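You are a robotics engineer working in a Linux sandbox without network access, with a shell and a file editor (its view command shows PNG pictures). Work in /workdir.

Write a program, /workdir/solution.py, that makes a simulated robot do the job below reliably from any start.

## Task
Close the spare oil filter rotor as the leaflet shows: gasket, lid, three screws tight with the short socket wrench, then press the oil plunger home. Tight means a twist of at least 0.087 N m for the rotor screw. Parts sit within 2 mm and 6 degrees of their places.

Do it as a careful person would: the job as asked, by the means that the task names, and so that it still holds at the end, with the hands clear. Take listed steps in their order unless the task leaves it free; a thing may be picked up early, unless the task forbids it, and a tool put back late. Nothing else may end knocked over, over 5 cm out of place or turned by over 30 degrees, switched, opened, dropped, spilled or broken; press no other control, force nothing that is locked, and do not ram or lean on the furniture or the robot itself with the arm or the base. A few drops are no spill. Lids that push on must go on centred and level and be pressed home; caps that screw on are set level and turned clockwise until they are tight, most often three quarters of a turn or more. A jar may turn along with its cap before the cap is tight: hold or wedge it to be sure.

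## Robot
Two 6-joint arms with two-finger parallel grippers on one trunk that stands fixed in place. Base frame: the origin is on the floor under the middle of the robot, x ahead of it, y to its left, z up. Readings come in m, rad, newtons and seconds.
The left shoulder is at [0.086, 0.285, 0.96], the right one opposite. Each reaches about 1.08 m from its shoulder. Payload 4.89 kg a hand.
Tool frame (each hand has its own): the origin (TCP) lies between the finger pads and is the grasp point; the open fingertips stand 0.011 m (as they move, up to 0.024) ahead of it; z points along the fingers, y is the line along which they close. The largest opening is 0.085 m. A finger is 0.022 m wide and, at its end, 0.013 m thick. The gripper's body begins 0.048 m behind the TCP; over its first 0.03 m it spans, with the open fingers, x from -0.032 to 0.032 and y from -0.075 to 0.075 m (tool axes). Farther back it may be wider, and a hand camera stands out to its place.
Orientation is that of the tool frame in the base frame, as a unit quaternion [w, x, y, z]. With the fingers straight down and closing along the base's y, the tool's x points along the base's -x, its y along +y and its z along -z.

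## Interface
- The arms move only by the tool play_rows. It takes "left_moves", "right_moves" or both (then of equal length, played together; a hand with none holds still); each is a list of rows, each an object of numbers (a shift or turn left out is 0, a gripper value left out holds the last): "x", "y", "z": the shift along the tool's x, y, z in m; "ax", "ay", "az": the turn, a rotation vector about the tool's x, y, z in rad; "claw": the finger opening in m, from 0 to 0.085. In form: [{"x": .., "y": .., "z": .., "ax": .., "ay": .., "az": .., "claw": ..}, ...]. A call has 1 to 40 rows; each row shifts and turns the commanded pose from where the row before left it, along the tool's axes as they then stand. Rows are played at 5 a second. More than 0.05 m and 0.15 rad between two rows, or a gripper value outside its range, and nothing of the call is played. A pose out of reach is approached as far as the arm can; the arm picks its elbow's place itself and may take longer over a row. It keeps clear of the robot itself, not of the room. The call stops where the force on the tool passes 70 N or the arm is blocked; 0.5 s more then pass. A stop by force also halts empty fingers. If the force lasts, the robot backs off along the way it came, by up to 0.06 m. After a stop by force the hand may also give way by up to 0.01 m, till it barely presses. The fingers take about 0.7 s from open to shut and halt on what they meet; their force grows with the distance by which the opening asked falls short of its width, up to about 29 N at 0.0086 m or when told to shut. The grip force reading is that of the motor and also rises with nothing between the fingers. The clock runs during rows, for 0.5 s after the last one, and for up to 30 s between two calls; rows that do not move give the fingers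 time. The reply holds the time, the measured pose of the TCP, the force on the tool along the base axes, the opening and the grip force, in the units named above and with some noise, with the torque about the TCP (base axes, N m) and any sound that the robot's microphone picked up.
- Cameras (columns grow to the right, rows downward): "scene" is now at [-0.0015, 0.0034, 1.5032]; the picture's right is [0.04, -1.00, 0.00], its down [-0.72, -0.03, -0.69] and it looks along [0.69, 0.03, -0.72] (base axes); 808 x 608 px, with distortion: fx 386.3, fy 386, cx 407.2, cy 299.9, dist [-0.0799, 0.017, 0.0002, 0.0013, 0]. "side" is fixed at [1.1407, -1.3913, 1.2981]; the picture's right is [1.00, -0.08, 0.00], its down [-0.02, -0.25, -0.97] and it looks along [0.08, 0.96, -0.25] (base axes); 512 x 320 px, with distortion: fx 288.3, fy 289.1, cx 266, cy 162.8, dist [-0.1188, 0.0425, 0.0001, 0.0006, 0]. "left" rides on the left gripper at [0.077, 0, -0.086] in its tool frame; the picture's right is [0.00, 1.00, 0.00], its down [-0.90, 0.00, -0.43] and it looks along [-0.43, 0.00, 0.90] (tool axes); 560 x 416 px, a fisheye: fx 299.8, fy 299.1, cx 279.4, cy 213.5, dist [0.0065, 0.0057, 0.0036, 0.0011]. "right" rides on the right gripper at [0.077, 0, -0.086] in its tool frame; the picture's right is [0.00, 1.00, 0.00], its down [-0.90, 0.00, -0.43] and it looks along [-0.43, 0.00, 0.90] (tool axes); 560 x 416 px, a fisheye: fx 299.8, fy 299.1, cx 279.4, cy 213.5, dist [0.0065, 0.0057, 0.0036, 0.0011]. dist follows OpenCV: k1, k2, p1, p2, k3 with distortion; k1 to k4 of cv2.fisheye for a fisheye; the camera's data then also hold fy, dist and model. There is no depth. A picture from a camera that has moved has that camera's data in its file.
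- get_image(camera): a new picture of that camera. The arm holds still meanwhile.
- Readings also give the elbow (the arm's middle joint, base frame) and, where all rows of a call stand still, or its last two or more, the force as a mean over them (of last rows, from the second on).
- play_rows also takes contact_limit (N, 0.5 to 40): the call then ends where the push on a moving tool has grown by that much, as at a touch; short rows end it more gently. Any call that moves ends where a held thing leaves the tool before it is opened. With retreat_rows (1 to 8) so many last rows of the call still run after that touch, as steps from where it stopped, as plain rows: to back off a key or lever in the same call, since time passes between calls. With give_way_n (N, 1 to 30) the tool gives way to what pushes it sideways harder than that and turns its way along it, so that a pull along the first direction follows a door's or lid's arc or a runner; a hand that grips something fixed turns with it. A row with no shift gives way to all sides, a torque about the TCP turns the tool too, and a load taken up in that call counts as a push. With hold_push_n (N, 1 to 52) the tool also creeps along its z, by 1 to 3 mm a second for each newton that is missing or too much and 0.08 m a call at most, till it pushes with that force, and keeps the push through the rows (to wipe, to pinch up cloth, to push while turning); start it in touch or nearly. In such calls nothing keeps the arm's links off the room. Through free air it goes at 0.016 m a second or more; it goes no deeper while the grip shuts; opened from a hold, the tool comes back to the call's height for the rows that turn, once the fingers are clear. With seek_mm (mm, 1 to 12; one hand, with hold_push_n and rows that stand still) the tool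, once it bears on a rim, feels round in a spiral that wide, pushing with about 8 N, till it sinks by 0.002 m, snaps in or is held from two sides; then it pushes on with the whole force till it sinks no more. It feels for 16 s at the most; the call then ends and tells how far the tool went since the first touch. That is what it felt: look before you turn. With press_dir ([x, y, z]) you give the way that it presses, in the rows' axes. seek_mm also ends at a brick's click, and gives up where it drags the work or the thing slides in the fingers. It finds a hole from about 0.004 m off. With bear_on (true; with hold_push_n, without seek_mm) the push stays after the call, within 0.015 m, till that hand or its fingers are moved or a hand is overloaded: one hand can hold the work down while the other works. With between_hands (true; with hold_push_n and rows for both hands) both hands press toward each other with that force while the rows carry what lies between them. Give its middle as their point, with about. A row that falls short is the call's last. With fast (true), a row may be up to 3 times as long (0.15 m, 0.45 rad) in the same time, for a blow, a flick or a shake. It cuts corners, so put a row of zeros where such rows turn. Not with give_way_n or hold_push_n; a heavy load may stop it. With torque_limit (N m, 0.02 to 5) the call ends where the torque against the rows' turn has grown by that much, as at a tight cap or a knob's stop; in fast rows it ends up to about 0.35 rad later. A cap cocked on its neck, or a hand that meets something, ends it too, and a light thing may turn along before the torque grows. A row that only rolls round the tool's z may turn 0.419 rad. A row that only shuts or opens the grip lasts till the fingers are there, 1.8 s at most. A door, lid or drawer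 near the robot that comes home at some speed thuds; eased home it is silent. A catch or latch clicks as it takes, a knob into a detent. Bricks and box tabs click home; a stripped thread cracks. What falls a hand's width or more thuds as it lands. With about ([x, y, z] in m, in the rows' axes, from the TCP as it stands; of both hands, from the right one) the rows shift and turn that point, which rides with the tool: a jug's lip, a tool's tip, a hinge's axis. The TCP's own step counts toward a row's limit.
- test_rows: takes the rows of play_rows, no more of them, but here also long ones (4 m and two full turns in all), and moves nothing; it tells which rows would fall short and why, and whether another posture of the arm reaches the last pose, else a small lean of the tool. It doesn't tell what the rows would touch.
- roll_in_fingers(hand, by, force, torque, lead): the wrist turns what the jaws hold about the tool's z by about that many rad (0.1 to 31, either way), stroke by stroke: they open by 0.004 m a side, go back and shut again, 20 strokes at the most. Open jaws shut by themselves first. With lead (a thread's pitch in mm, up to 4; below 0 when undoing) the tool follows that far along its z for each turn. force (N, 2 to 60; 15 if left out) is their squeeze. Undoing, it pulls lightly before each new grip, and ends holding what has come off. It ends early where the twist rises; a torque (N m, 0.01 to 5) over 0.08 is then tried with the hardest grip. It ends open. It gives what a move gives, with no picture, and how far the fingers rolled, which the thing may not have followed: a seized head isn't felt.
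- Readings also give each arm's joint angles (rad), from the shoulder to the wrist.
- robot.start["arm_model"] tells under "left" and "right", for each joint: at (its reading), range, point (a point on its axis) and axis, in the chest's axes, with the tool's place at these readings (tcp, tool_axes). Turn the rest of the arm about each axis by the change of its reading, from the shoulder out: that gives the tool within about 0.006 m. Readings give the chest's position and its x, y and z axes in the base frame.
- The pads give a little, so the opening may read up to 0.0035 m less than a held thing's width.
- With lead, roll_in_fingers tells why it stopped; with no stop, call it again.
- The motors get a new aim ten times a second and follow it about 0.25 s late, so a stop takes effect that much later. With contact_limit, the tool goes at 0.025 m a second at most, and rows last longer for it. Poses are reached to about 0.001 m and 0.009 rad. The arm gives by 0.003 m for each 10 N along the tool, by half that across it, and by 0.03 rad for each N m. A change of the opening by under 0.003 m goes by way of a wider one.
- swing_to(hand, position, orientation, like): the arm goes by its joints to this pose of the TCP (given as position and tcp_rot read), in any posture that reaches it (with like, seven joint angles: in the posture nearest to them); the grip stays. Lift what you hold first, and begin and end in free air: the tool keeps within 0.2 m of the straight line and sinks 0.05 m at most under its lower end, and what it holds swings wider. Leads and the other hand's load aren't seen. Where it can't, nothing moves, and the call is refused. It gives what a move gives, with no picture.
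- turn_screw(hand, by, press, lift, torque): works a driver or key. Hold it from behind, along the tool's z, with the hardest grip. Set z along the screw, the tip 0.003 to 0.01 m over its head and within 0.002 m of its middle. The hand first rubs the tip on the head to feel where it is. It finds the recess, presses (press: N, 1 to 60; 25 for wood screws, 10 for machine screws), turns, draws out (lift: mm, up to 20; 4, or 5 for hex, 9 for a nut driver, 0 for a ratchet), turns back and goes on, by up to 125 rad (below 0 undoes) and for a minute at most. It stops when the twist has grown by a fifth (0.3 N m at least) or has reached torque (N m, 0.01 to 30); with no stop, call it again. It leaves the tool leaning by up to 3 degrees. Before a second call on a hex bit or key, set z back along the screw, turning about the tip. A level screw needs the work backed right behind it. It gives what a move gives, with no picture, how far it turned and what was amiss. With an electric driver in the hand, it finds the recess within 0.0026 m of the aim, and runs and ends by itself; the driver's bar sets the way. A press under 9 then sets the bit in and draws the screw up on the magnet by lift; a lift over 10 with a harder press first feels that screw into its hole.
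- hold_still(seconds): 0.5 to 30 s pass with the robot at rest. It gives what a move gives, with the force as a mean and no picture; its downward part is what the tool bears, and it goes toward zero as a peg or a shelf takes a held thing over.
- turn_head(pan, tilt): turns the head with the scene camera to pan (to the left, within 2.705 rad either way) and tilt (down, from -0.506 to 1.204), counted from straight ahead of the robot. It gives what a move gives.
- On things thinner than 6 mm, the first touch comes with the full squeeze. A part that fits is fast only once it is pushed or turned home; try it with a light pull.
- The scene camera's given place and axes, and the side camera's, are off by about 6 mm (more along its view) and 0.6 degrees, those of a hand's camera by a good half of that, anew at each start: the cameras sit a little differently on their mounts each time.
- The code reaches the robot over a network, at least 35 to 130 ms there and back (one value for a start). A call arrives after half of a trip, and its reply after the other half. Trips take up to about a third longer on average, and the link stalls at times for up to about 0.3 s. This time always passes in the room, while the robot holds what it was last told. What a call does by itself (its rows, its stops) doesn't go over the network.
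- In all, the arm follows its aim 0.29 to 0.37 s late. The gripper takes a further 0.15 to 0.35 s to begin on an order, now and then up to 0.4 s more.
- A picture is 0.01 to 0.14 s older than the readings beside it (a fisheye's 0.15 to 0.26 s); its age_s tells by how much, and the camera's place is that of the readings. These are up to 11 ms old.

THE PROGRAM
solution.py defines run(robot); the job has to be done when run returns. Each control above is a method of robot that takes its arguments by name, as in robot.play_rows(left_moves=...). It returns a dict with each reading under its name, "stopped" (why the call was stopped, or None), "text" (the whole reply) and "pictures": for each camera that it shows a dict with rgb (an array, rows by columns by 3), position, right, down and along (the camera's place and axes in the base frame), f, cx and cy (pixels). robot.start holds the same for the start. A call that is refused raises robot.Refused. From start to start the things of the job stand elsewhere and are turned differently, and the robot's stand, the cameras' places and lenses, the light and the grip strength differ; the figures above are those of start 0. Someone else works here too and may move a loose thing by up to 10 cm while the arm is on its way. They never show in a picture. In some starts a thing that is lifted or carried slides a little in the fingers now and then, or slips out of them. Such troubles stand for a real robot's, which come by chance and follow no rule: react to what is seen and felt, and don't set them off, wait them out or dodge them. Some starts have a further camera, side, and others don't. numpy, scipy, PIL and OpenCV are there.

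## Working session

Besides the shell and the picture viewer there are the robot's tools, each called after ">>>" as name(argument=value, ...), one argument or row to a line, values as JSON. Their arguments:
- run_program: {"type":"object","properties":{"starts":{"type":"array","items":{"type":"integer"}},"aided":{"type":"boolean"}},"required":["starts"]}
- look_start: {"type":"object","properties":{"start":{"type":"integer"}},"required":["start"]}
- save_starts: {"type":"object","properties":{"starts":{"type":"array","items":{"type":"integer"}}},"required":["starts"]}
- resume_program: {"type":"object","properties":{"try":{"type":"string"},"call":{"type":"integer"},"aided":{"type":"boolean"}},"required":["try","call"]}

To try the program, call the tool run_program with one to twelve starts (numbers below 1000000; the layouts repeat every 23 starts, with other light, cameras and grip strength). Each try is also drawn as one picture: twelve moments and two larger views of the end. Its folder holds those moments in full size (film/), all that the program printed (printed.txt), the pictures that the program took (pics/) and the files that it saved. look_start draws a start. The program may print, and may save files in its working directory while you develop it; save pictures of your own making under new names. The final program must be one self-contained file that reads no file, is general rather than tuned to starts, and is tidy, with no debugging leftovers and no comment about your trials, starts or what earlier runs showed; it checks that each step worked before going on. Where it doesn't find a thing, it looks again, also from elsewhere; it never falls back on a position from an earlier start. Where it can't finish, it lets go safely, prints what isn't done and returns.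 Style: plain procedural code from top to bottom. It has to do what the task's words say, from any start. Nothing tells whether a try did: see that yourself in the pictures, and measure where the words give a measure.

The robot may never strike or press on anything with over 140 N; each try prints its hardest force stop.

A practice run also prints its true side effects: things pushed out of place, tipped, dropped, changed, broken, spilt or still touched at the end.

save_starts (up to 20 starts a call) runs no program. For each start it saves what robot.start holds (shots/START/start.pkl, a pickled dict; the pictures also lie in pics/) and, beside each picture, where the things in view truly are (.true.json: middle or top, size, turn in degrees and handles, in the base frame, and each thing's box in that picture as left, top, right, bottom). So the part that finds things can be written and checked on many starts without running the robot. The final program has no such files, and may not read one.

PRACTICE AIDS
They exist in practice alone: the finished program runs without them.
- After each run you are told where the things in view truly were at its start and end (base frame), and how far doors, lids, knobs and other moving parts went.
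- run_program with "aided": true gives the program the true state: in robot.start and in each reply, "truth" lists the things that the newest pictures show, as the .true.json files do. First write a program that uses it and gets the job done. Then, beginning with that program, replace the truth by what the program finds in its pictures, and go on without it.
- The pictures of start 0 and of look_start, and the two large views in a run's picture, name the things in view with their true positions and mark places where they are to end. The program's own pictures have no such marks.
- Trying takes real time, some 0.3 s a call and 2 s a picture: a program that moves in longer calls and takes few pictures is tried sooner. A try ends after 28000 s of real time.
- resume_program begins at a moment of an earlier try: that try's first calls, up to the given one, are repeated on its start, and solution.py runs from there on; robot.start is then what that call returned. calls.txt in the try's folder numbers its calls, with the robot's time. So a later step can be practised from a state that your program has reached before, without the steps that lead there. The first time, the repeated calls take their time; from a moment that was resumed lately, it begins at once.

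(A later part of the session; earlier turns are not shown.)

```bash
cd /workdir; ls; wc -l src/*; cat build.sh
```

```text
__pycache__
build.sh
cal0.npy
cam.py
dset.py
ev.sh
kin.py
lg.sh
lib0.py
mkres.py
off.py
pics
runs
sc.sh
sh.py
shots
solution.py
src
start0
t1.py
t10.py
t11.py
t12.py
t13.py
t14.py
t15.py
t15p.py
t16.py
t17.py
t18.py
t19.py
t2.py
t20.py
t21.py
t22.py
t23.py
t24.py
t25.py
t26.py
t27.py
t28.py
t29.py
t3.py
t30.py
t31.py
t32.py
t33.py
t34.py
t4.py
t5.py
t6.py
t7.py
t8.py
t9.py
t_cal.py
t_list.py
t_mos.py
t_prof.py
t_q.py
t_show.py
t_tri.py
v
   237 src/a_core.py
    93 src/b_cam.py
   178 src/c_match.py
   423 src/d_find.py
   209 src/e_plan.py
   429 src/f_steps.py
   116 src/g_wrench.py
    63 src/h_run.py
    42 src/x_collect.py
    22 src/x_common.py
    64 src/x_debug.py
    45 src/x_drop.py
    18 src/x_e1.py
    30 src/x_e2.py
    46 src/x_e3.py
    23 src/x_hand.py
    21 src/x_q.py
    33 src/x_res.py
     2 src/x_state.py
  2094 total
#!/bin/bash
# build.sh dev|final [extra files]
cd /workdir; F="src/a_core.py src/b_cam.py src/c_match.py src/d_find.py src/e_plan.py src/f_steps.py src/g_wrench.py src/h_run.py"
if [ "$1" = final ]; then cat $F | grep -v '#D$' > solution.py; else shift; cat $F src/x_debug.py "$@" > solution.py; fi
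python3 -m py_compile solution.py && wc -l solution.py
```

```bash
cd /workdir; cat src/a_core.py src/b_cam.py
```

```text
"""Closes the spare oil filter rotor: gasket, lid, three screws, plunger.

All lengths are in m and all places in the base frame unless a name says otherwise.
"""
import itertools

import cv2
import numpy as np
from scipy import fft, ndimage, signal
from scipy.optimize import least_squares
from scipy.spatial.transform import Rotation

HANDS = ("left", "right")
SIDE = {"left": 1.0, "right": -1.0}
OTHER = {"left": "right", "right": "left"}
UP = np.array([0.0, 0.0, 1.0])
DOWN = np.diag([-1.0, 1.0, -1.0])  # the tool's axes with the fingers straight down
CLEAR = 0.935  # the height of the TCP at which a hand and its load pass over all on the bench

state = {}  # the link to the robot, its newest readings and what has been found


class Snag(Exception):
    """A step did not work."""


# ---------------------------------------------------------------- geometry

def turn(vector):
    return Rotation.from_rotvec(vector).as_matrix()


def unit(vector):
    return vector / np.linalg.norm(vector, axis=-1, keepdims=True)


def heading(angle):
    return np.stack([np.cos(angle), np.sin(angle), np.zeros_like(angle)], -1)


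def bearing(vector):
    return np.arctan2(vector[..., 1], vector[..., 0])


def wrap(angle, period=2 * np.pi):
    return (angle + period / 2) % period - period / 2


def gap(a, b):
    """Distance as seen from above."""
    return np.linalg.norm((np.asarray(a) - b)[..., :2], axis=-1)


def at_height(point, z):
    return np.array([point[0], point[1], z])


def swing(a, b):
    """Rotation vector of the shortest turn from direction a to direction b."""
    axis = np.cross(a, b)
    sine = np.linalg.norm(axis)
    return axis * np.arctan2(sine, a @ b) / max(sine, 1e-12)


def rotation_vector(matrix):
    return Rotation.from_matrix(matrix).as_rotvec()


def attitude(yaw, pitch=0.0, roll=0.0):
    """Tool axes: turned by yaw, the fingers pitched away from the camera's side."""
    return turn(UP * yaw) @ turn([roll, -pitch, 0.0]) @ DOWN


def tilted(hand, yaw, angle=np.pi / 4):
    """Tool axes with the fingers swung from straight down toward the other hand."""
    return turn([-SIDE[hand] * angle, 0.0, 0.0]) @ attitude(yaw)


# ---------------------------------------------------------------- arms

def order(control, **arguments):
    reply = getattr(state["robot"], control)(**arguments)
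    state["now"].update(reply)
    return reply


def pose(hand):
    w, x, y, z = state["now"][hand + "_tcp_rot"]
    return np.array(state["now"][hand + "_position"]), Rotation.from_quat([x, y, z, w]).as_matrix()


def opening(hand):
    return state["now"][hand + "_gripper_width"]


def nearest_hand(place):
    return min(HANDS, key=lambda hand: gap(place, state["arms"][hand]["point"][0]))


def arm_heading(hand, position):
    """The direction in which the arm points when its tool is at this place."""
    outward = position - state["arms"][hand]["point"][0]
    return bearing(outward) + SIDE[hand] * np.arcsin(0.134 / np.hypot(*outward[:2]))


def reachable(hand, position, axes):
    """Whether the arm takes this pose with some bend left in its elbow and wrist."""
    model = state["arms"][hand]
    home, limits = np.array(model["at"]), np.array(model["range"])
    pivots, spindles = np.array(model["point"]), np.array(model["axis"])
    goal = position - state["now"]["chest position"]
    angles = home.copy()
    angles[6] = SIDE[hand] * (split(hand, position, axes)[0] - arm_heading(hand, position))
    for _ in range(25):
        steps = turn(spindles * (angles - home)[:, None])
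        frame, shift, lines = np.eye(3), np.zeros(3), []
        for step, pivot, spindle in zip(steps, pivots, spindles):
            lines.append((frame @ spindle, frame @ pivot + shift))
            shift, frame = shift + frame @ (pivot - step @ pivot), frame @ step
        tcp = frame @ model["tcp"] + shift
        miss = np.r_[goal - tcp, rotation_vector(axes @ model["tool_axes"] @ frame.T)]
        if np.abs(miss).max() < 3e-4:
            inside = np.allclose(angles, np.clip(angles, *limits.T))
            return inside and angles[3] > 0.22 and abs(angles[6]) < 2.75
        direction, through = np.array(lines).transpose(1, 0, 2)
        jacobian = np.c_[np.cross(direction, tcp - through), direction].T
        change = np.linalg.lstsq(jacobian, miss, rcond=1e-4)[0]
        angles += change * min(1.0, 0.5 / np.abs(change).max())
    return False


def drawn_in(hand, position, axes):
    """The pose, shifted toward the arm's base if it is just out of reach."""
    inward = unit(at_height(state["arms"][hand]["point"][0] - position, 0.0))
    for distance in np.arange(0.0, 0.15, 0.005):
        if reachable(hand, position + distance * inward, axes):
            return position + distance * inward, axes
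    return position, axes


def split(hand, position, axes):
    """Tool axes as a yaw, within half a turn of the arm's own heading, and a lean."""
    lean, pan = swing(-UP, axes[:, 2]), arm_heading(hand, position)
    return pan + wrap(bearing(-turn(-lean) @ axes[:, 0]) - pan), lean


def poses_between(hand, start, goal, count):
    (yaw0, lean0), (yaw1, lean1) = split(hand, *start), split(hand, *goal)
    return [(start[0] + s * (goal[0] - start[0]),
             turn(lean0 + s * (lean1 - lean0)) @ attitude(yaw0 + s * (yaw1 - yaw0)))
            for s in np.linspace(0, 1, count + 1)]


def row_count(hand, start, goal):
    (yaw0, lean0), (yaw1, lean1) = split(hand, *start), split(hand, *goal)
    angle = abs(yaw1 - yaw0) + np.linalg.norm(lean1 - lean0)
    return int(max(np.linalg.norm(goal[0] - start[0]) / 0.045, angle / 0.14)) + 1


def rows_through(poses):
    rows = []
    for (p0, r0), (p1, r1) in zip(poses, poses[1:]):
        values = np.r_[r0.T @ (p1 - p0), rotation_vector(r0.T @ r1)]
        rows.append(dict(zip(("x", "y", "z", "ax", "ay", "az"), map(float, values))))
    return rows


def play(hand, rows, **limits):
    """Plays rows; returns whether a limit that was asked for ended them."""
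    stopped = order("play_rows", **{hand + "_moves": rows}, **limits)["stopped"]
    if stopped and (not limits or "left the tool" in stopped):
        raise Snag(stopped)
    return bool(stopped)


def move_both(goals, claw=None):
    count = max(row_count(hand, pose(hand), goal) for hand, goal in goals.items())
    moves = {}
    for hand, goal in goals.items():
        moves[hand + "_moves"] = rows_through(poses_between(hand, pose(hand), goal, count)) + [{}]
        if claw is not None and hand not in state["held"]:
            moves[hand + "_moves"][0]["claw"] = claw
    for first in range(0, count + 1, 40):
        reply = order("play_rows", **{key: rows[first:first + 40] for key, rows in moves.items()})
        if reply["stopped"]:
            raise Snag(reply["stopped"])


def move(hand, position, axes, claw=None):
    move_both({hand: (position, axes)}, claw)


def settle(hand, position, axes, lever=np.zeros(3), tolerance=0.0005):
    """Moves to a pose and corrects it till the tool's point at the lever is in its place."""
    move(hand, position, axes)
    for trim in range(4):
        here, frame = pose(hand)
        miss = position + axes @ lever - here - frame @ lever
        if np.all(np.abs(miss @ axes) < np.add(tolerance, 0.0001 * trim)):
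            break
        play(hand, rows_through([(here, frame), (here + 0.7 * miss, frame)]))
    note("settle", trim, miss * 1e3, rotation_vector(axes @ frame.T) * 1e3, quiet=True)  #D


def feel(hand, way, step, force):
    """Moves by this vector in short steps; returns whether a touch ended the move."""
    here, frame = pose(hand)
    count = int(np.clip(np.linalg.norm(way) / step, 1, 38))
    path = [(here + share * way, frame) for share in np.linspace(0, 1, count + 1)]
    return play(hand, rows_through(path) + [{}], contact_limit=force)


def withdraw(hand, height=CLEAR):
    """Backs the hand out along its fingers, up to this height."""
    move(hand, *raised(hand, *pose(hand), height))


def back_off(hand, distance=0.035):
    position, axes = pose(hand)
    move(hand, position - distance * axes[:, 2], axes)


def raised(hand, position, axes, height):
    return drawn_in(hand, position - axes[:, 2] * max(height - position[2], 0.0) / max(-axes[2, 2], 0.5), axes)


def parked(hand):
    return np.array([0.62, 0.42 * SIDE[hand], 1.0]), DOWN


def travel(hand, position, axes, claw=None, height=CLEAR):
    """Goes up, across at this height and down along the fingers, with the other hand out of the way."""
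    for each, level in ((OTHER[hand], CLEAR), (hand, height)):
        if pose(each)[0][2] < raised(each, *pose(each), level)[0][2] - 0.005:
            withdraw(each, level)
    move_both({hand: raised(hand, position, axes, height), OTHER[hand]: parked(OTHER[hand])}, claw)
    move(hand, position, axes)


# ---------------------------------------------------------------- cameras

TABLE = 0.74


def fingertips(width):
    """How far the fingertips stand ahead of the TCP at this opening."""
    return np.interp(width, [0.019, 0.04, 0.06, 0.074, 0.085], [0.024, 0.0224, 0.0192, 0.0154, 0.011])


def hand_boxes(width):
    """One side of the hand as boxes (low corner, high corner) in tool axes, from the fingertip back."""
    tip, half = fingertips(width), width / 2
    return np.array([((-0.011, half, tip - 0.038), (0.011, half + 0.013, tip)),
                     ((-0.014, half, tip - 0.05), (0.014, half + 0.022, tip - 0.032)),
                     ((-0.014, half, tip - 0.065), (0.014, half + 0.036, tip - 0.043)),
                     ((-0.02, 0.0, -0.09), (0.02, 0.072, tip - 0.068)),
                     ((-0.038, 0.0, -0.16), (0.038, 0.038, -0.048)),
                     ((0.0, 0.0, -0.13), (0.105, 0.03, -0.07)),
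                     ((-0.068, 0.0, -0.13), (0.0, 0.025, -0.082))])


def lattice(*ranges):
    return np.stack(np.meshgrid(*ranges, indexing="ij"), -1)


def camera(view):
    """Place and axes of a view's camera, with the measured error of its mount taken out."""
    mount = state["mount"][view["hand"]]
    return view["position"] + view["frame"] @ mount[:3], view["frame"] @ turn(mount[3:])


def project(view, points):
    eye, frame = camera(view)
    ray = (points - eye) @ frame
    off_axis = np.maximum(np.hypot(ray[..., 0], ray[..., 1]), 1e-9)
    angle = np.arctan2(off_axis, ray[..., 2])
    bent = angle * np.polyval(np.r_[view["dist"][::-1], 1.0], angle ** 2)
    return ray[..., :2] * (bent / off_axis)[..., None] * [view["f"], view["fy"]] + [view["cx"], view["cy"]]


def pixels(view, places):
    """Colours at these pixel places; NaN where the picture shows nothing of use."""
    table = places.reshape(-1, places.shape[-2], 2).astype(np.float32)
    colours = cv2.remap(view["colour"], table, None, cv2.INTER_LINEAR, borderValue=(np.nan,) * 3)
    return colours.reshape(*places.shape[:-1], 3)


def colours(view, points):
    return pixels(view, project(view, points))


def blank_out(view, hand):
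    """Hides the part of a view that this hand's fingers cover."""
    position, axes = pose(hand)
    margin = 0.001 if state["mount"][hand].any() else 0.004
    for box in hand_boxes(opening(hand))[:4]:
        corners = lattice(*(box + [[-margin], [margin]]).T).reshape(-1, 3)
        for side in (1, -1):
            outline = np.clip(project(view, position + (corners * [1, side, 1]) @ axes.T), -999, 999)
            cv2.fillConvexPoly(view["colour"], cv2.convexHull(outline.astype(np.int32)), (np.nan,) * 3)


def look(hand):
    """A picture from this hand: its own fingers are blanked and the bench's colour is 1, 1, 1."""
    view = dict(order("get_image", camera=hand)["pictures"][hand], hand=hand)
    left, _, right = np.linalg.svd(np.stack([view["right"], view["down"], view["along"]], 1))
    view.update(frame=left @ right, colour=view["rgb"].astype(np.float32) + 4.0)
    blank_out(view, hand)
    bench = lattice(np.arange(0.63, 0.86, 0.005), np.arange(-0.45, 0.42, 0.005), [TABLE])[:, :, 0]
    view["colour"] /= np.nanmedian(colours(view, bench), (0, 1))
    return view


def silhouette(view, backdrop):
    """A view in which all that differs from an earlier one from the same place is bright."""
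    change = np.log(view["colour"] / backdrop["colour"])
    change = np.linalg.norm(change - np.nanmedian(change, (0, 1)), axis=-1, keepdims=True)
    return dict(view, colour=np.exp(np.tanh((change / 0.3) ** 2)).repeat(3, -1))


def tints(colour):
    """Lightness, redness and blueness as logarithms; all three are 0 for the bench."""
    red, green, blue = np.moveaxis(np.log(colour), -1, 0)
    return green, red - green, blue - green


def without_wood(view):
    """A view with the wooden and brass things blanked, whose shaded sides look like dark parts."""
    _, red, blue = tints(cv2.blur(view["colour"], (3, 3)))
    return dict(view, colour=np.where((red - blue > 0.35)[..., None], np.float32(np.nan), view["colour"]))
```

```bash
cd /workdir; cat src/c_match.py; sed -n 1,215p src/d_find.py
```

```text
# ---------------------------------------------------------------- finding a part's pose

FACE = 0.792  # height of the rotor's sealing face
LID_TOP = FACE + 0.0045  # height of the fitted lid's flange
BLOCK_FLOOR, BLOCK_TOP = 0.744, 0.78  # heights of the hole in the wrench's block
BOLT_CIRCLE = 0.028
THIRDS = np.arange(3) * 2 * np.pi / 3
DISCS, SMALL = ("gasket", "lid"), ("screw", "plunger")
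LIGHT, RED, BLUE = np.eye(3)
LUMA = LIGHT + 0.3 * RED + 0.1 * BLUE


def rod(radius, low, high=None, middle=(0.0, 0.0), ink=255):
    """Rim points of a cylinder along a part's z; with no ink it is a hole."""
    rim = radius * heading(np.linspace(0, 2 * np.pi, 48, endpoint=False)) + [*middle[:2], 0.0]
    return np.r_[rim + UP * low, rim + UP * (low if high is None else high)], ink


def bolt_holes(radius, z, ink=255):
    return [rod(radius, z, middle=BOLT_CIRCLE * heading(angle), ink=ink) for angle in THIRDS]


def bar(radius, length, z):
    """Rim points of a cylinder along a part's x."""
    return rod(radius, -length / 2, length / 2)[0][:, ::-1] + UP * z, 255


SCREW_HEAD = [rod(0.005, 0.0087, 0.0102), rod(0.0042, 0.0102, 0.0155)]
SCREW_SHANK = [rod(0.0024, 0.0002, 0.0087)]
SCREW_TOP = [rod(0.004, 0.0157, ink=0)]
GASKET = [rod(0.037, 0.0, 0.0015), rod(0.0207, 0.0008, ink=0)]
PLUNGER = [rod(0.0045, 0.0, 0.01), rod(0.0073, 0.01, 0.022)]
WRENCH = [rod(0.0068, 0.0, 0.02), rod(0.004, 0.02, 0.116), bar(0.004, 0.1, 0.121), rod(0.0055, 0.115, 0.126)]

# A look is a list of layers: the tint in which a shape stands out (None: either way) and the shape.
LOOKS = {
    "hole": [(-LUMA, [rod(0.0024, 0.0)])],
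    "rotor": [(-LUMA, bolt_holes(0.0024, 0.0)), (None, [rod(0.0204, 0.0)])],
    "gasket": [(None, GASKET), (None, bolt_holes(0.0035, 0.001)),
               (-RED, GASKET), (RED, bolt_holes(0.0035, 0.001))],
    "lid": [(-LUMA, bolt_holes(0.00275, 0.0082)), (None, [rod(0.0367, 0.006, 0.008)]),
            (-BLUE, [rod(0.0367, 0.005, 0.008)])],
    "lid outline": [(None, bolt_holes(0.00275, 0.005)), (None, [rod(0.0367, 0.005, 0.007)]),
                    (-BLUE, [rod(0.0367, 0.005, 0.008)])],
    "screw": [(2 * RED - LIGHT, SCREW_HEAD), (-LUMA, SCREW_HEAD + SCREW_TOP),
              (None, SCREW_HEAD + SCREW_SHANK + SCREW_TOP)],
    "screw outline": [(2 * RED - LIGHT, SCREW_HEAD + SCREW_SHANK), (None, SCREW_HEAD + SCREW_SHANK)],
    "stray screw": [(BLUE - LIGHT, SCREW_HEAD)],
    "plunger": [(LUMA, [rod(0.0072, 0.0215)]), (-LUMA, [rod(0.0025, 0.022)]), (None, PLUNGER)],
    "plunger outline": [(None, PLUNGER), (LUMA, PLUNGER)],
    "wrench": [(None, WRENCH[2:]), (LUMA, WRENCH[2:]), (None, [rod(0.004, 0.05, 0.116)]),
               (None, [rod(0.0051, 0.1253)])],
    "wrench outline": [(None, WRENCH), (LUMA, WRENCH)],
    "block": [(-LUMA, [rod(0.0075, 0.0)])],
    "wrench hub": [(None, [rod(0.0051, 0.1253)])],
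}


def slopes(image, blur):
    """The gradient of a picture as complex numbers."""
    smooth = cv2.GaussianBlur(image, (0, 0), blur)
    gradient = np.dstack([cv2.Sobel(smooth, -1, 0, 1), cv2.Sobel(smooth, -1, 1, 0)]) / 8
    gradient[np.isnan(gradient)] = 0.0
    return gradient.view(np.complex64)[..., 0]


def either_way(edge):
    """Doubles the angles of a gradient, so that light on dark equals dark on light."""
    return edge ** 2 / (np.abs(edge) + 1e-12)


def match(views, layers, poses, span, grain, plane=np.eye(3)):
    """Fits a part's outlines to the edges in these views.

    Each pose (origin, axes) is tried at all shifts in the plane up to span, in steps of grain.
    Returns the best origin and axes and how well they fit, from 0 to about 1.
    """
    centre = np.mean([origin + axes @ layers[0][1][0][0].mean(0) for origin, axes in poses], 0)
    scores, slack = 0.0, int(span / grain) + 1
    for view in views:
        eye = (camera(view)[0] - centre) @ plane

        def shadow(points):
            rays = (points - centre) @ plane - eye
            return (eye - rays * eye[2] / rays[:, 2:])[:, :2] / grain

        drawings = [[[(shadow(origin + points @ axes.T), ink) for points, ink in shape]
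                     for _, shape in layers] for origin, axes in poses]
        corners = np.vstack([rim for drawing in drawings for shape in drawing for rim, _ in shape])
        low, high = np.floor(corners.min(0)) - 5, np.ceil(corners.max(0)) + 5
        patch = lattice(*(np.arange(a - slack, b + slack) * grain for a, b in zip(low, high)), [0.0])
        tint = np.dstack(tints(colours(view, centre + patch[:, :, 0] @ plane.T))).astype(np.float32)
        pixel = np.linalg.norm(eye) / view["f"] / grain
        size, fields = [fft.next_fast_len(count) for count in tint.shape[:2]], []
        for weights, _ in layers:
            edge = float(pixel) * slopes(tint @ np.float32(LUMA if weights is None else weights), 0.5 * pixel)
            edge /= np.abs(edge) ** 0.7 * 0.3 ** 0.3 + 0.015
            fields.append(fft.fft2(either_way(edge) if weights is None else edge, size))
        tried = []
        for drawing in drawings:
            total = 0.0
            for (weights, _), shape, field in zip(layers, drawing, fields):
                canvas = np.zeros((high - low).astype(int), np.uint8)
                for rim, ink in shape:
                    outline = cv2.convexHull(np.rint(16 * (rim - low)[:, ::-1]).astype(np.int32))
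                    cv2.fillConvexPoly(canvas, outline, ink, cv2.LINE_AA, 4)
                edge = slopes(canvas.astype(np.float32), 1.0)
                edge *= 1 / (np.abs(edge).sum() + 1e-6)
                total += field * fft.fft2(either_way(edge) if weights is None else edge, size).conj()
            tried.append(fft.ifft2(total).real[:2 * slack + 1, :2 * slack + 1])
        scores += np.array(tried) / (len(views) * len(layers))
    best, *peak = np.unravel_index(scores.argmax(), scores.shape)
    crest = np.maximum(scores[best] - 0.97 * scores.max(), 0.0) + 1e-12
    crest *= gap(lattice(*map(np.arange, crest.shape)), peak) < 4
    shift = (np.array(ndimage.center_of_mass(crest)) - slack) * grain
    return poses[best][0] + plane @ [*shift, 0.0], poses[best][1], float(scores.max())


def spun(origin, axes, half_range, step):
    """The same pose turned about the upright by several angles."""
    return [(origin, turn(UP * angle) @ axes) for angle in np.arange(-half_range, half_range + 1e-9, step)]


def polish(views, layers, origin, axes, steps, grain):
    """Improves a pose by trying these steps, each a lift and a turn, either way."""
    pivot = layers[0][1][0][0].mean(0)
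    for _ in range(12):
        tried = [(sign * lift * UP, turn(sign * twist) @ axes) for lift, twist in steps for sign in (1, -1)]
        poses = [(origin, axes)] + [(origin + lift + (axes - turned) @ pivot, turned) for lift, turned in tried]
        origin, axes, score = match(views, layers, poses, 8 * grain, grain)
        if axes is poses[0][1]:
            break
    return origin, axes, score


def fit_disc(views, kind, place, span, axes=np.eye(3), half_range=np.pi / 3):
    """Pose of a level part with three bolt holes."""
    origin, axes, _ = match(views, LOOKS[kind], spun(place, axes, half_range, 0.07), span, 0.0006)
    origin, axes, _ = match(views, LOOKS[kind], spun(origin, axes, 0.06, 0.015), 0.0015, 0.0003)
    return match(views, LOOKS[kind], spun(origin, axes, 0.012, 0.004), 0.001, 0.0002)


def holes_of(origin, axes):
    return origin + BOLT_CIRCLE * heading(THIRDS) @ axes.T


def calibrate(close_views, far_views, place):
    """Finds the rotor's pose and the errors of both cameras' mounts from the bolt holes."""
    def adopt(values):
        state["mount"] = dict(zip(HANDS, values[:12].reshape(2, 6)))
        return at_height(values[12:14], FACE), turn(UP * values[14])

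    def misses(values):
        holes = holes_of(*adopt(values))
        errors = [project(view, holes[index]) - seen for view, index, seen in sightings]
        return np.concatenate(errors + [values[:12] * 20])

    rough = [match([view], LOOKS["rotor"], spun(place, np.eye(3), np.pi / 3, 0.07), 0.014, 0.0006)
             for view in close_views]
    angle = np.angle(sum(score * np.exp(3j * bearing(axes[:, 0])) for _, axes, score in rough)) / 3
    values = np.r_[np.zeros(12), place[:2], angle]
    expected = [holes_of(origin, turn(UP * angle)) for origin, _, _ in rough]
    for span in (0.002, 0.003, 0.0012):
        sightings = []
        for view, holes in zip(close_views + far_views, expected):
            for index, hole in enumerate(holes):
                found, _, score = match([view], LOOKS["hole"], [(hole, np.eye(3))], span, 0.0001)
                if score > 0.45:
                    sightings.append((view, index, project(view, found)))
        fit = least_squares(misses, values, x_scale=0.001, loss="cauchy", f_scale=0.4)
        values = fit.x
        expected = [holes_of(*adopt(values))] * len(close_views + far_views)
    note("calibrate", len(sightings), np.sqrt(np.mean(fit.fun[:-12] ** 2)), quiet=True)  #D
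    if len(sightings) < 15 or np.median(np.abs(fit.fun)) > 0.5:
        raise Snag("the rotor's holes were not seen clearly")
    return adopt(values)


# ---------------------------------------------------------------- the bench from above

CELL = 0.002
BENCH = lattice(np.arange(0.55, 1.06, CELL), np.arange(-0.62, 0.56, CELL), [0.0])[:, :, 0]

# What gives a thing away from afar: its height, its tint, and the bands in and around it.
HINTS = {
    "rotor": (0.748, lambda light, red, blue: red < -0.15, (0.04, 0.054), (0.08, 0.09)),
    "gasket": (0.75, lambda light, red, blue: red < -0.15, (0.023, 0.035), (0.04, 0.046)),
    "lid": (0.748, lambda light, red, blue: blue < -0.3 - red, (0.0, 0.034), (0.04, 0.046)),
    "screw": (0.749, lambda light, red, blue: 2 * red - light, (0.0, 0.005), (0.006, 0.01)),
    "plunger": (0.761, lambda light, red, blue: light + blue, (0.002, 0.007), (0.008, 0.012)),
    "wrench": (0.785, lambda light, red, blue: red > 0.2, (0.0, 0.02), (0.05, 0.06)),
}


def from_above(views, z):
    """The tints that each view shows at this height over each cell of the bench."""
    return tints(np.array([colours(view, BENCH + UP * z) for view in views]))


def band_mean(images, valid, band):
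    """The mean of each picture over a ring round each cell, and how much of that ring was seen."""
    reach = np.arange(-int(band[1] / CELL), int(band[1] / CELL) + 1) * CELL
    radius = np.linalg.norm(lattice(reach, reach), axis=-1)
    ring = np.float32((radius >= band[0]) & (radius <= band[1]))[None]
    total, cover = (signal.fftconvolve(np.float32(np.where(valid, part, 0.0)), ring / ring.sum(), "same", (1, 2))
                    for part in (images, 1.0))
    return total / np.maximum(cover, 0.3), cover


def candidates(kind, views, allowed, count):
    """The places in the allowed cells that look most like this kind of thing."""
    z, tint, inner, outer = HINTS[kind]
    light, red, blue = from_above(views, z)
    (inside, cover), (around, cover_around) = (
        band_mean(tint(light, red, blue), np.isfinite(light), band) for band in (inner, outer))
    seen = (cover > 0.6) & (cover_around > 0.3)
    score, votes = (seen * np.tanh(2 * (inside - around))).sum(0), seen.sum(0) + 0.5
    score = np.where(allowed, score / votes, 0.0)
    peaks = (score == ndimage.maximum_filter(score, 7)) & (score > 0.05)
    return BENCH[peaks][np.argsort(-score[peaks])[:count]]


def leaflet_heights(views):
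    """Heights of the standing leaflets, from the long bright edge at their foot."""
    light, red, _ = from_above(views, TABLE + 0.002)
    behind, before = np.roll(light, -2, 1), np.roll(light, 2, 1)
    rising = (behind - before > 0.15) & (behind > 0.12) & (np.abs(np.roll(red, -2, 1)) < 0.16)
    edge = rising.sum(0) >= np.clip(np.isfinite(light).sum(0) / 2, 1, 2)
    feet = np.zeros_like(edge)
    for slant in range(-10, 11):
        line = cv2.line(np.zeros((21, 71), np.float32), (0, 10 - slant), (70, 10 + slant), 1 / 71)
        feet |= cv2.filter2D(np.float32(edge), -1, line, borderType=cv2.BORDER_CONSTANT) > 0.6
    feet &= BENCH[..., 0] > 0.75
    depth = np.cumsum(np.maximum.accumulate(ndimage.maximum_filter(feet, (1, 21)), 0), 0) * CELL
    return TABLE + np.minimum(2.1 * ndimage.grey_closing(depth, (1, 45)), 0.28)


def fixture_heights(views):
    """Heights of the wooden, dark and blue things, carved from their outlines in all views."""
    heights, standing = np.full(BENCH.shape[:2], TABLE), True
    for z in np.arange(TABLE + 0.003, 0.87, 0.006):
        light, red, blue = from_above(views, z)
        solid = (red - blue > 0.3) | (blue > 0.15) | (light < -0.9) | (light > 0.3) & (blue < -0.1)
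        seen = np.isfinite(light).sum(0)
        standing = standing & ndimage.binary_closing(solid.sum(0) > 0.75 * seen, np.ones((3, 3)))
        heights[standing] = z + 0.003
    return ndimage.grey_opening(heights, 4)


def rectangle_round(cells):
    """The cells of the smallest rectangle round these cells, and its corners."""
    corners = cv2.boxPoints(cv2.minAreaRect(np.argwhere(cells)[:, ::-1].astype(np.float32)))
    return cv2.fillConvexPoly(np.zeros(cells.shape), np.rint(corners).astype(np.int32), 1.0), corners


def rotor_heights(views):
    """Heights of the rotor, of the green plate under it and of that plate's bolts."""
    light, red, _ = from_above(views, 0.748)
    distance = gap(BENCH, state["rotor"][0])
    green = ((red < -0.15).sum(0) > 0.5 * np.isfinite(light).sum(0)) & (distance < 0.082)
    plate, corners = rectangle_round(green | (distance < 0.05))
    for corner in corners.mean(0) + 0.8 * (corners - corners.mean(0)):
        cv2.circle(plate, np.rint(corner).astype(int), 3, 1.5, -1)
    return np.where(distance < 0.04, FACE + 0.0015, TABLE + 0.008 * plate)


def stand_heights(views, gasket):
    """Heights of the pale wooden stand that the gasket lies on."""
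    light, red, blue = from_above(views, gasket["origin"][2])
    distance = gap(BENCH, gasket["origin"])
    pale = ((light > 0.15) & (red > 0.0) & (blue < -0.1)).sum(0) > 0.6 * np.isfinite(light).sum(0)
    stand = pale & (distance < 0.058) | (distance < 0.02)
    return TABLE + (gasket["origin"][2] - TABLE) * rectangle_round(stand)[0]


def height_under(points):
    cells = np.rint((points - BENCH[0, 0])[..., :2] / CELL).astype(int)
    cells = np.clip(cells, 0, np.array(BENCH.shape[:2]) - 1)
    return state["heights"][cells[..., 0], cells[..., 1]]


def free_spot():
    """The place near the rotor, in easy reach of both hands, with the most bare bench round it."""
    offset = BENCH - state["rotor"][0]
    bare = (state["heights"] == TABLE) & (np.abs(offset[..., :2] + 0.01) < [0.12, 0.22]).all(-1)
    for part in state["parts"]:
        bare &= gap(BENCH, middle(part)) > (0.012 if part["kind"] in SMALL else 0.045)
    room = ndimage.distance_transform_edt(bare) * CELL
    for hand in HANDS:
        room *= gap(BENCH, state["arms"][hand]["point"][0]) < 0.83
    return at_height(BENCH.reshape(-1, 3)[room.argmax()], TABLE)


def in_sight(eye, point):
    ray = point + np.linspace(0.006, 0.15, 40)[:, None] * unit(eye - point)
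    return (ray[:, 2] > height_under(ray) - 0.004).all()


def best_views(views, point, count):
    """The nearest views that show this point."""
    useful = [view for view in views if in_sight(camera(view)[0], point)
              and np.isfinite(colours(view, point + 0.006 * heading(THIRDS)[None])).mean() > 0.5]
    return sorted(useful, key=lambda view: np.linalg.norm(camera(view)[0] - point))[:count]


# ---------------------------------------------------------------- the loose parts

# The true solids, and the tilts in degrees at which each kind may come to rest.
SOLIDS = {
    "gasket": [rod(0.037, 0.0, 0.0015)],
    "lid": [rod(0.0197, 0.0, 0.005), rod(0.0367, 0.005, 0.008), rod(0.018, 0.008, 0.011),
            rod(0.0102, 0.011, 0.0235)],
    "screw": [rod(0.0025, 0.0, 0.0085), rod(0.0052, 0.0085, 0.0102), rod(0.0042, 0.0102, 0.0157)],
    "plunger": PLUNGER,
    "wrench": WRENCH,
}
TILTS = {"gasket": (0,), "lid": (0, 180), "screw": (0, 71, 100), "plunger": (0, 30, 90), "wrench": (0, 90)}
# How to look for each kind: the spins of an upright one, the span and the grain of the shifts,
# the least fit that counts, and by how much a tilted one has to fit better.
SEARCHES = {
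    "gasket": (np.arange(30) * 0.07, 0.012, 0.0006, 0.25, 0.0),
    "lid": (np.arange(30) * 0.07, 0.012, 0.0006, 0.25, 0.0),
    "screw": ((0.0,), 0.005, 0.0004, 0.3, 0.04),
    "plunger": ((0.0,), 0.005, 0.0004, 0.3, 0.04),
    "wrench": (np.arange(24) * np.pi / 24, 0.08, 0.0016, 0.17, 0.2),
}
LEAST_FIT = {kind: row[3] for kind, row in SEARCHES.items()}
# Where each kind shows its colour (a radius and a height), and the least and the most of its three tints.
COLOURS = {
    "gasket": (0.032, 0.001, (-9, -9, -9), (9, -0.1, 9)),
    "lid": (0.032, 0.007, (-9, -0.1, -9), (9, 9, -0.1)),
    "screw": (0.0015, 0.012, (-1.5, 0.022, -0.1), (-0.12, 0.2, 0.1)),
    "plunger": (0.0015, 0.016, (-0.5, -0.12, -0.1), (9, 0.15, 0.3)),
    "wrench": (0.0015, 0.121, (-0.7, -0.12, -0.12), (9, 0.15, 0.3)),
}


def rims(kind):
    return np.vstack([rim for rim, _ in SOLIDS[kind]])


def length(kind):
    return rims(kind)[:, 2].max()


def resting(kind, place, level, axes):
    """The pose of a part that rests on this level with its middle over this place."""
    return at_height(place - axes[:, 2] * length(kind) / 2, level - (rims(kind) @ axes[2]).min()), axes


def tipped(tilt, direction):
    return turn(UP * direction) @ turn([np.radians(tilt), 0.0, 0.0])


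def middle(part):
    return part["origin"] + part["axes"][:, 2] * length(part["kind"]) / 2


def surface(part):
    """Points all over a part."""
    points = []
    for rim, _ in SOLIDS[part["kind"]]:
        low, high = rim[:48:2], rim[48::2]
        shares = np.linspace(0, 1, int(np.linalg.norm(high[0] - low[0]) / 0.004) + 2)
        points += [low + share * (high - low) for share in shares]
        points += [high + share * (high.mean(0) - high) for share in (0.15, 0.3, 0.45, 0.7)]
    return part["origin"] + np.vstack(points) @ part["axes"].T


def fallen(part):
    return part["axes"][2, 2] < 0.5


def fitted(kind):
    return [part for part in state["parts"] if part["kind"] == kind and part.get("fitted")]


def misses_at(part):
    """The closing directions of the grips that failed where this part is."""
    return [closing for place, closing in state["misses"] if gap(place, middle(part)) < 0.008]


def promise(part):
    """How likely a find is to be real."""
    return part["fit"] + believable(part) - 0.06 * len(misses_at(part))


def levels_at(kind, place, tilt):
    """The heights on which a part may rest at this place."""
    if kind == "wrench":
        if "block" in state and gap(place, state["block"][0]) > 0.05:
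```

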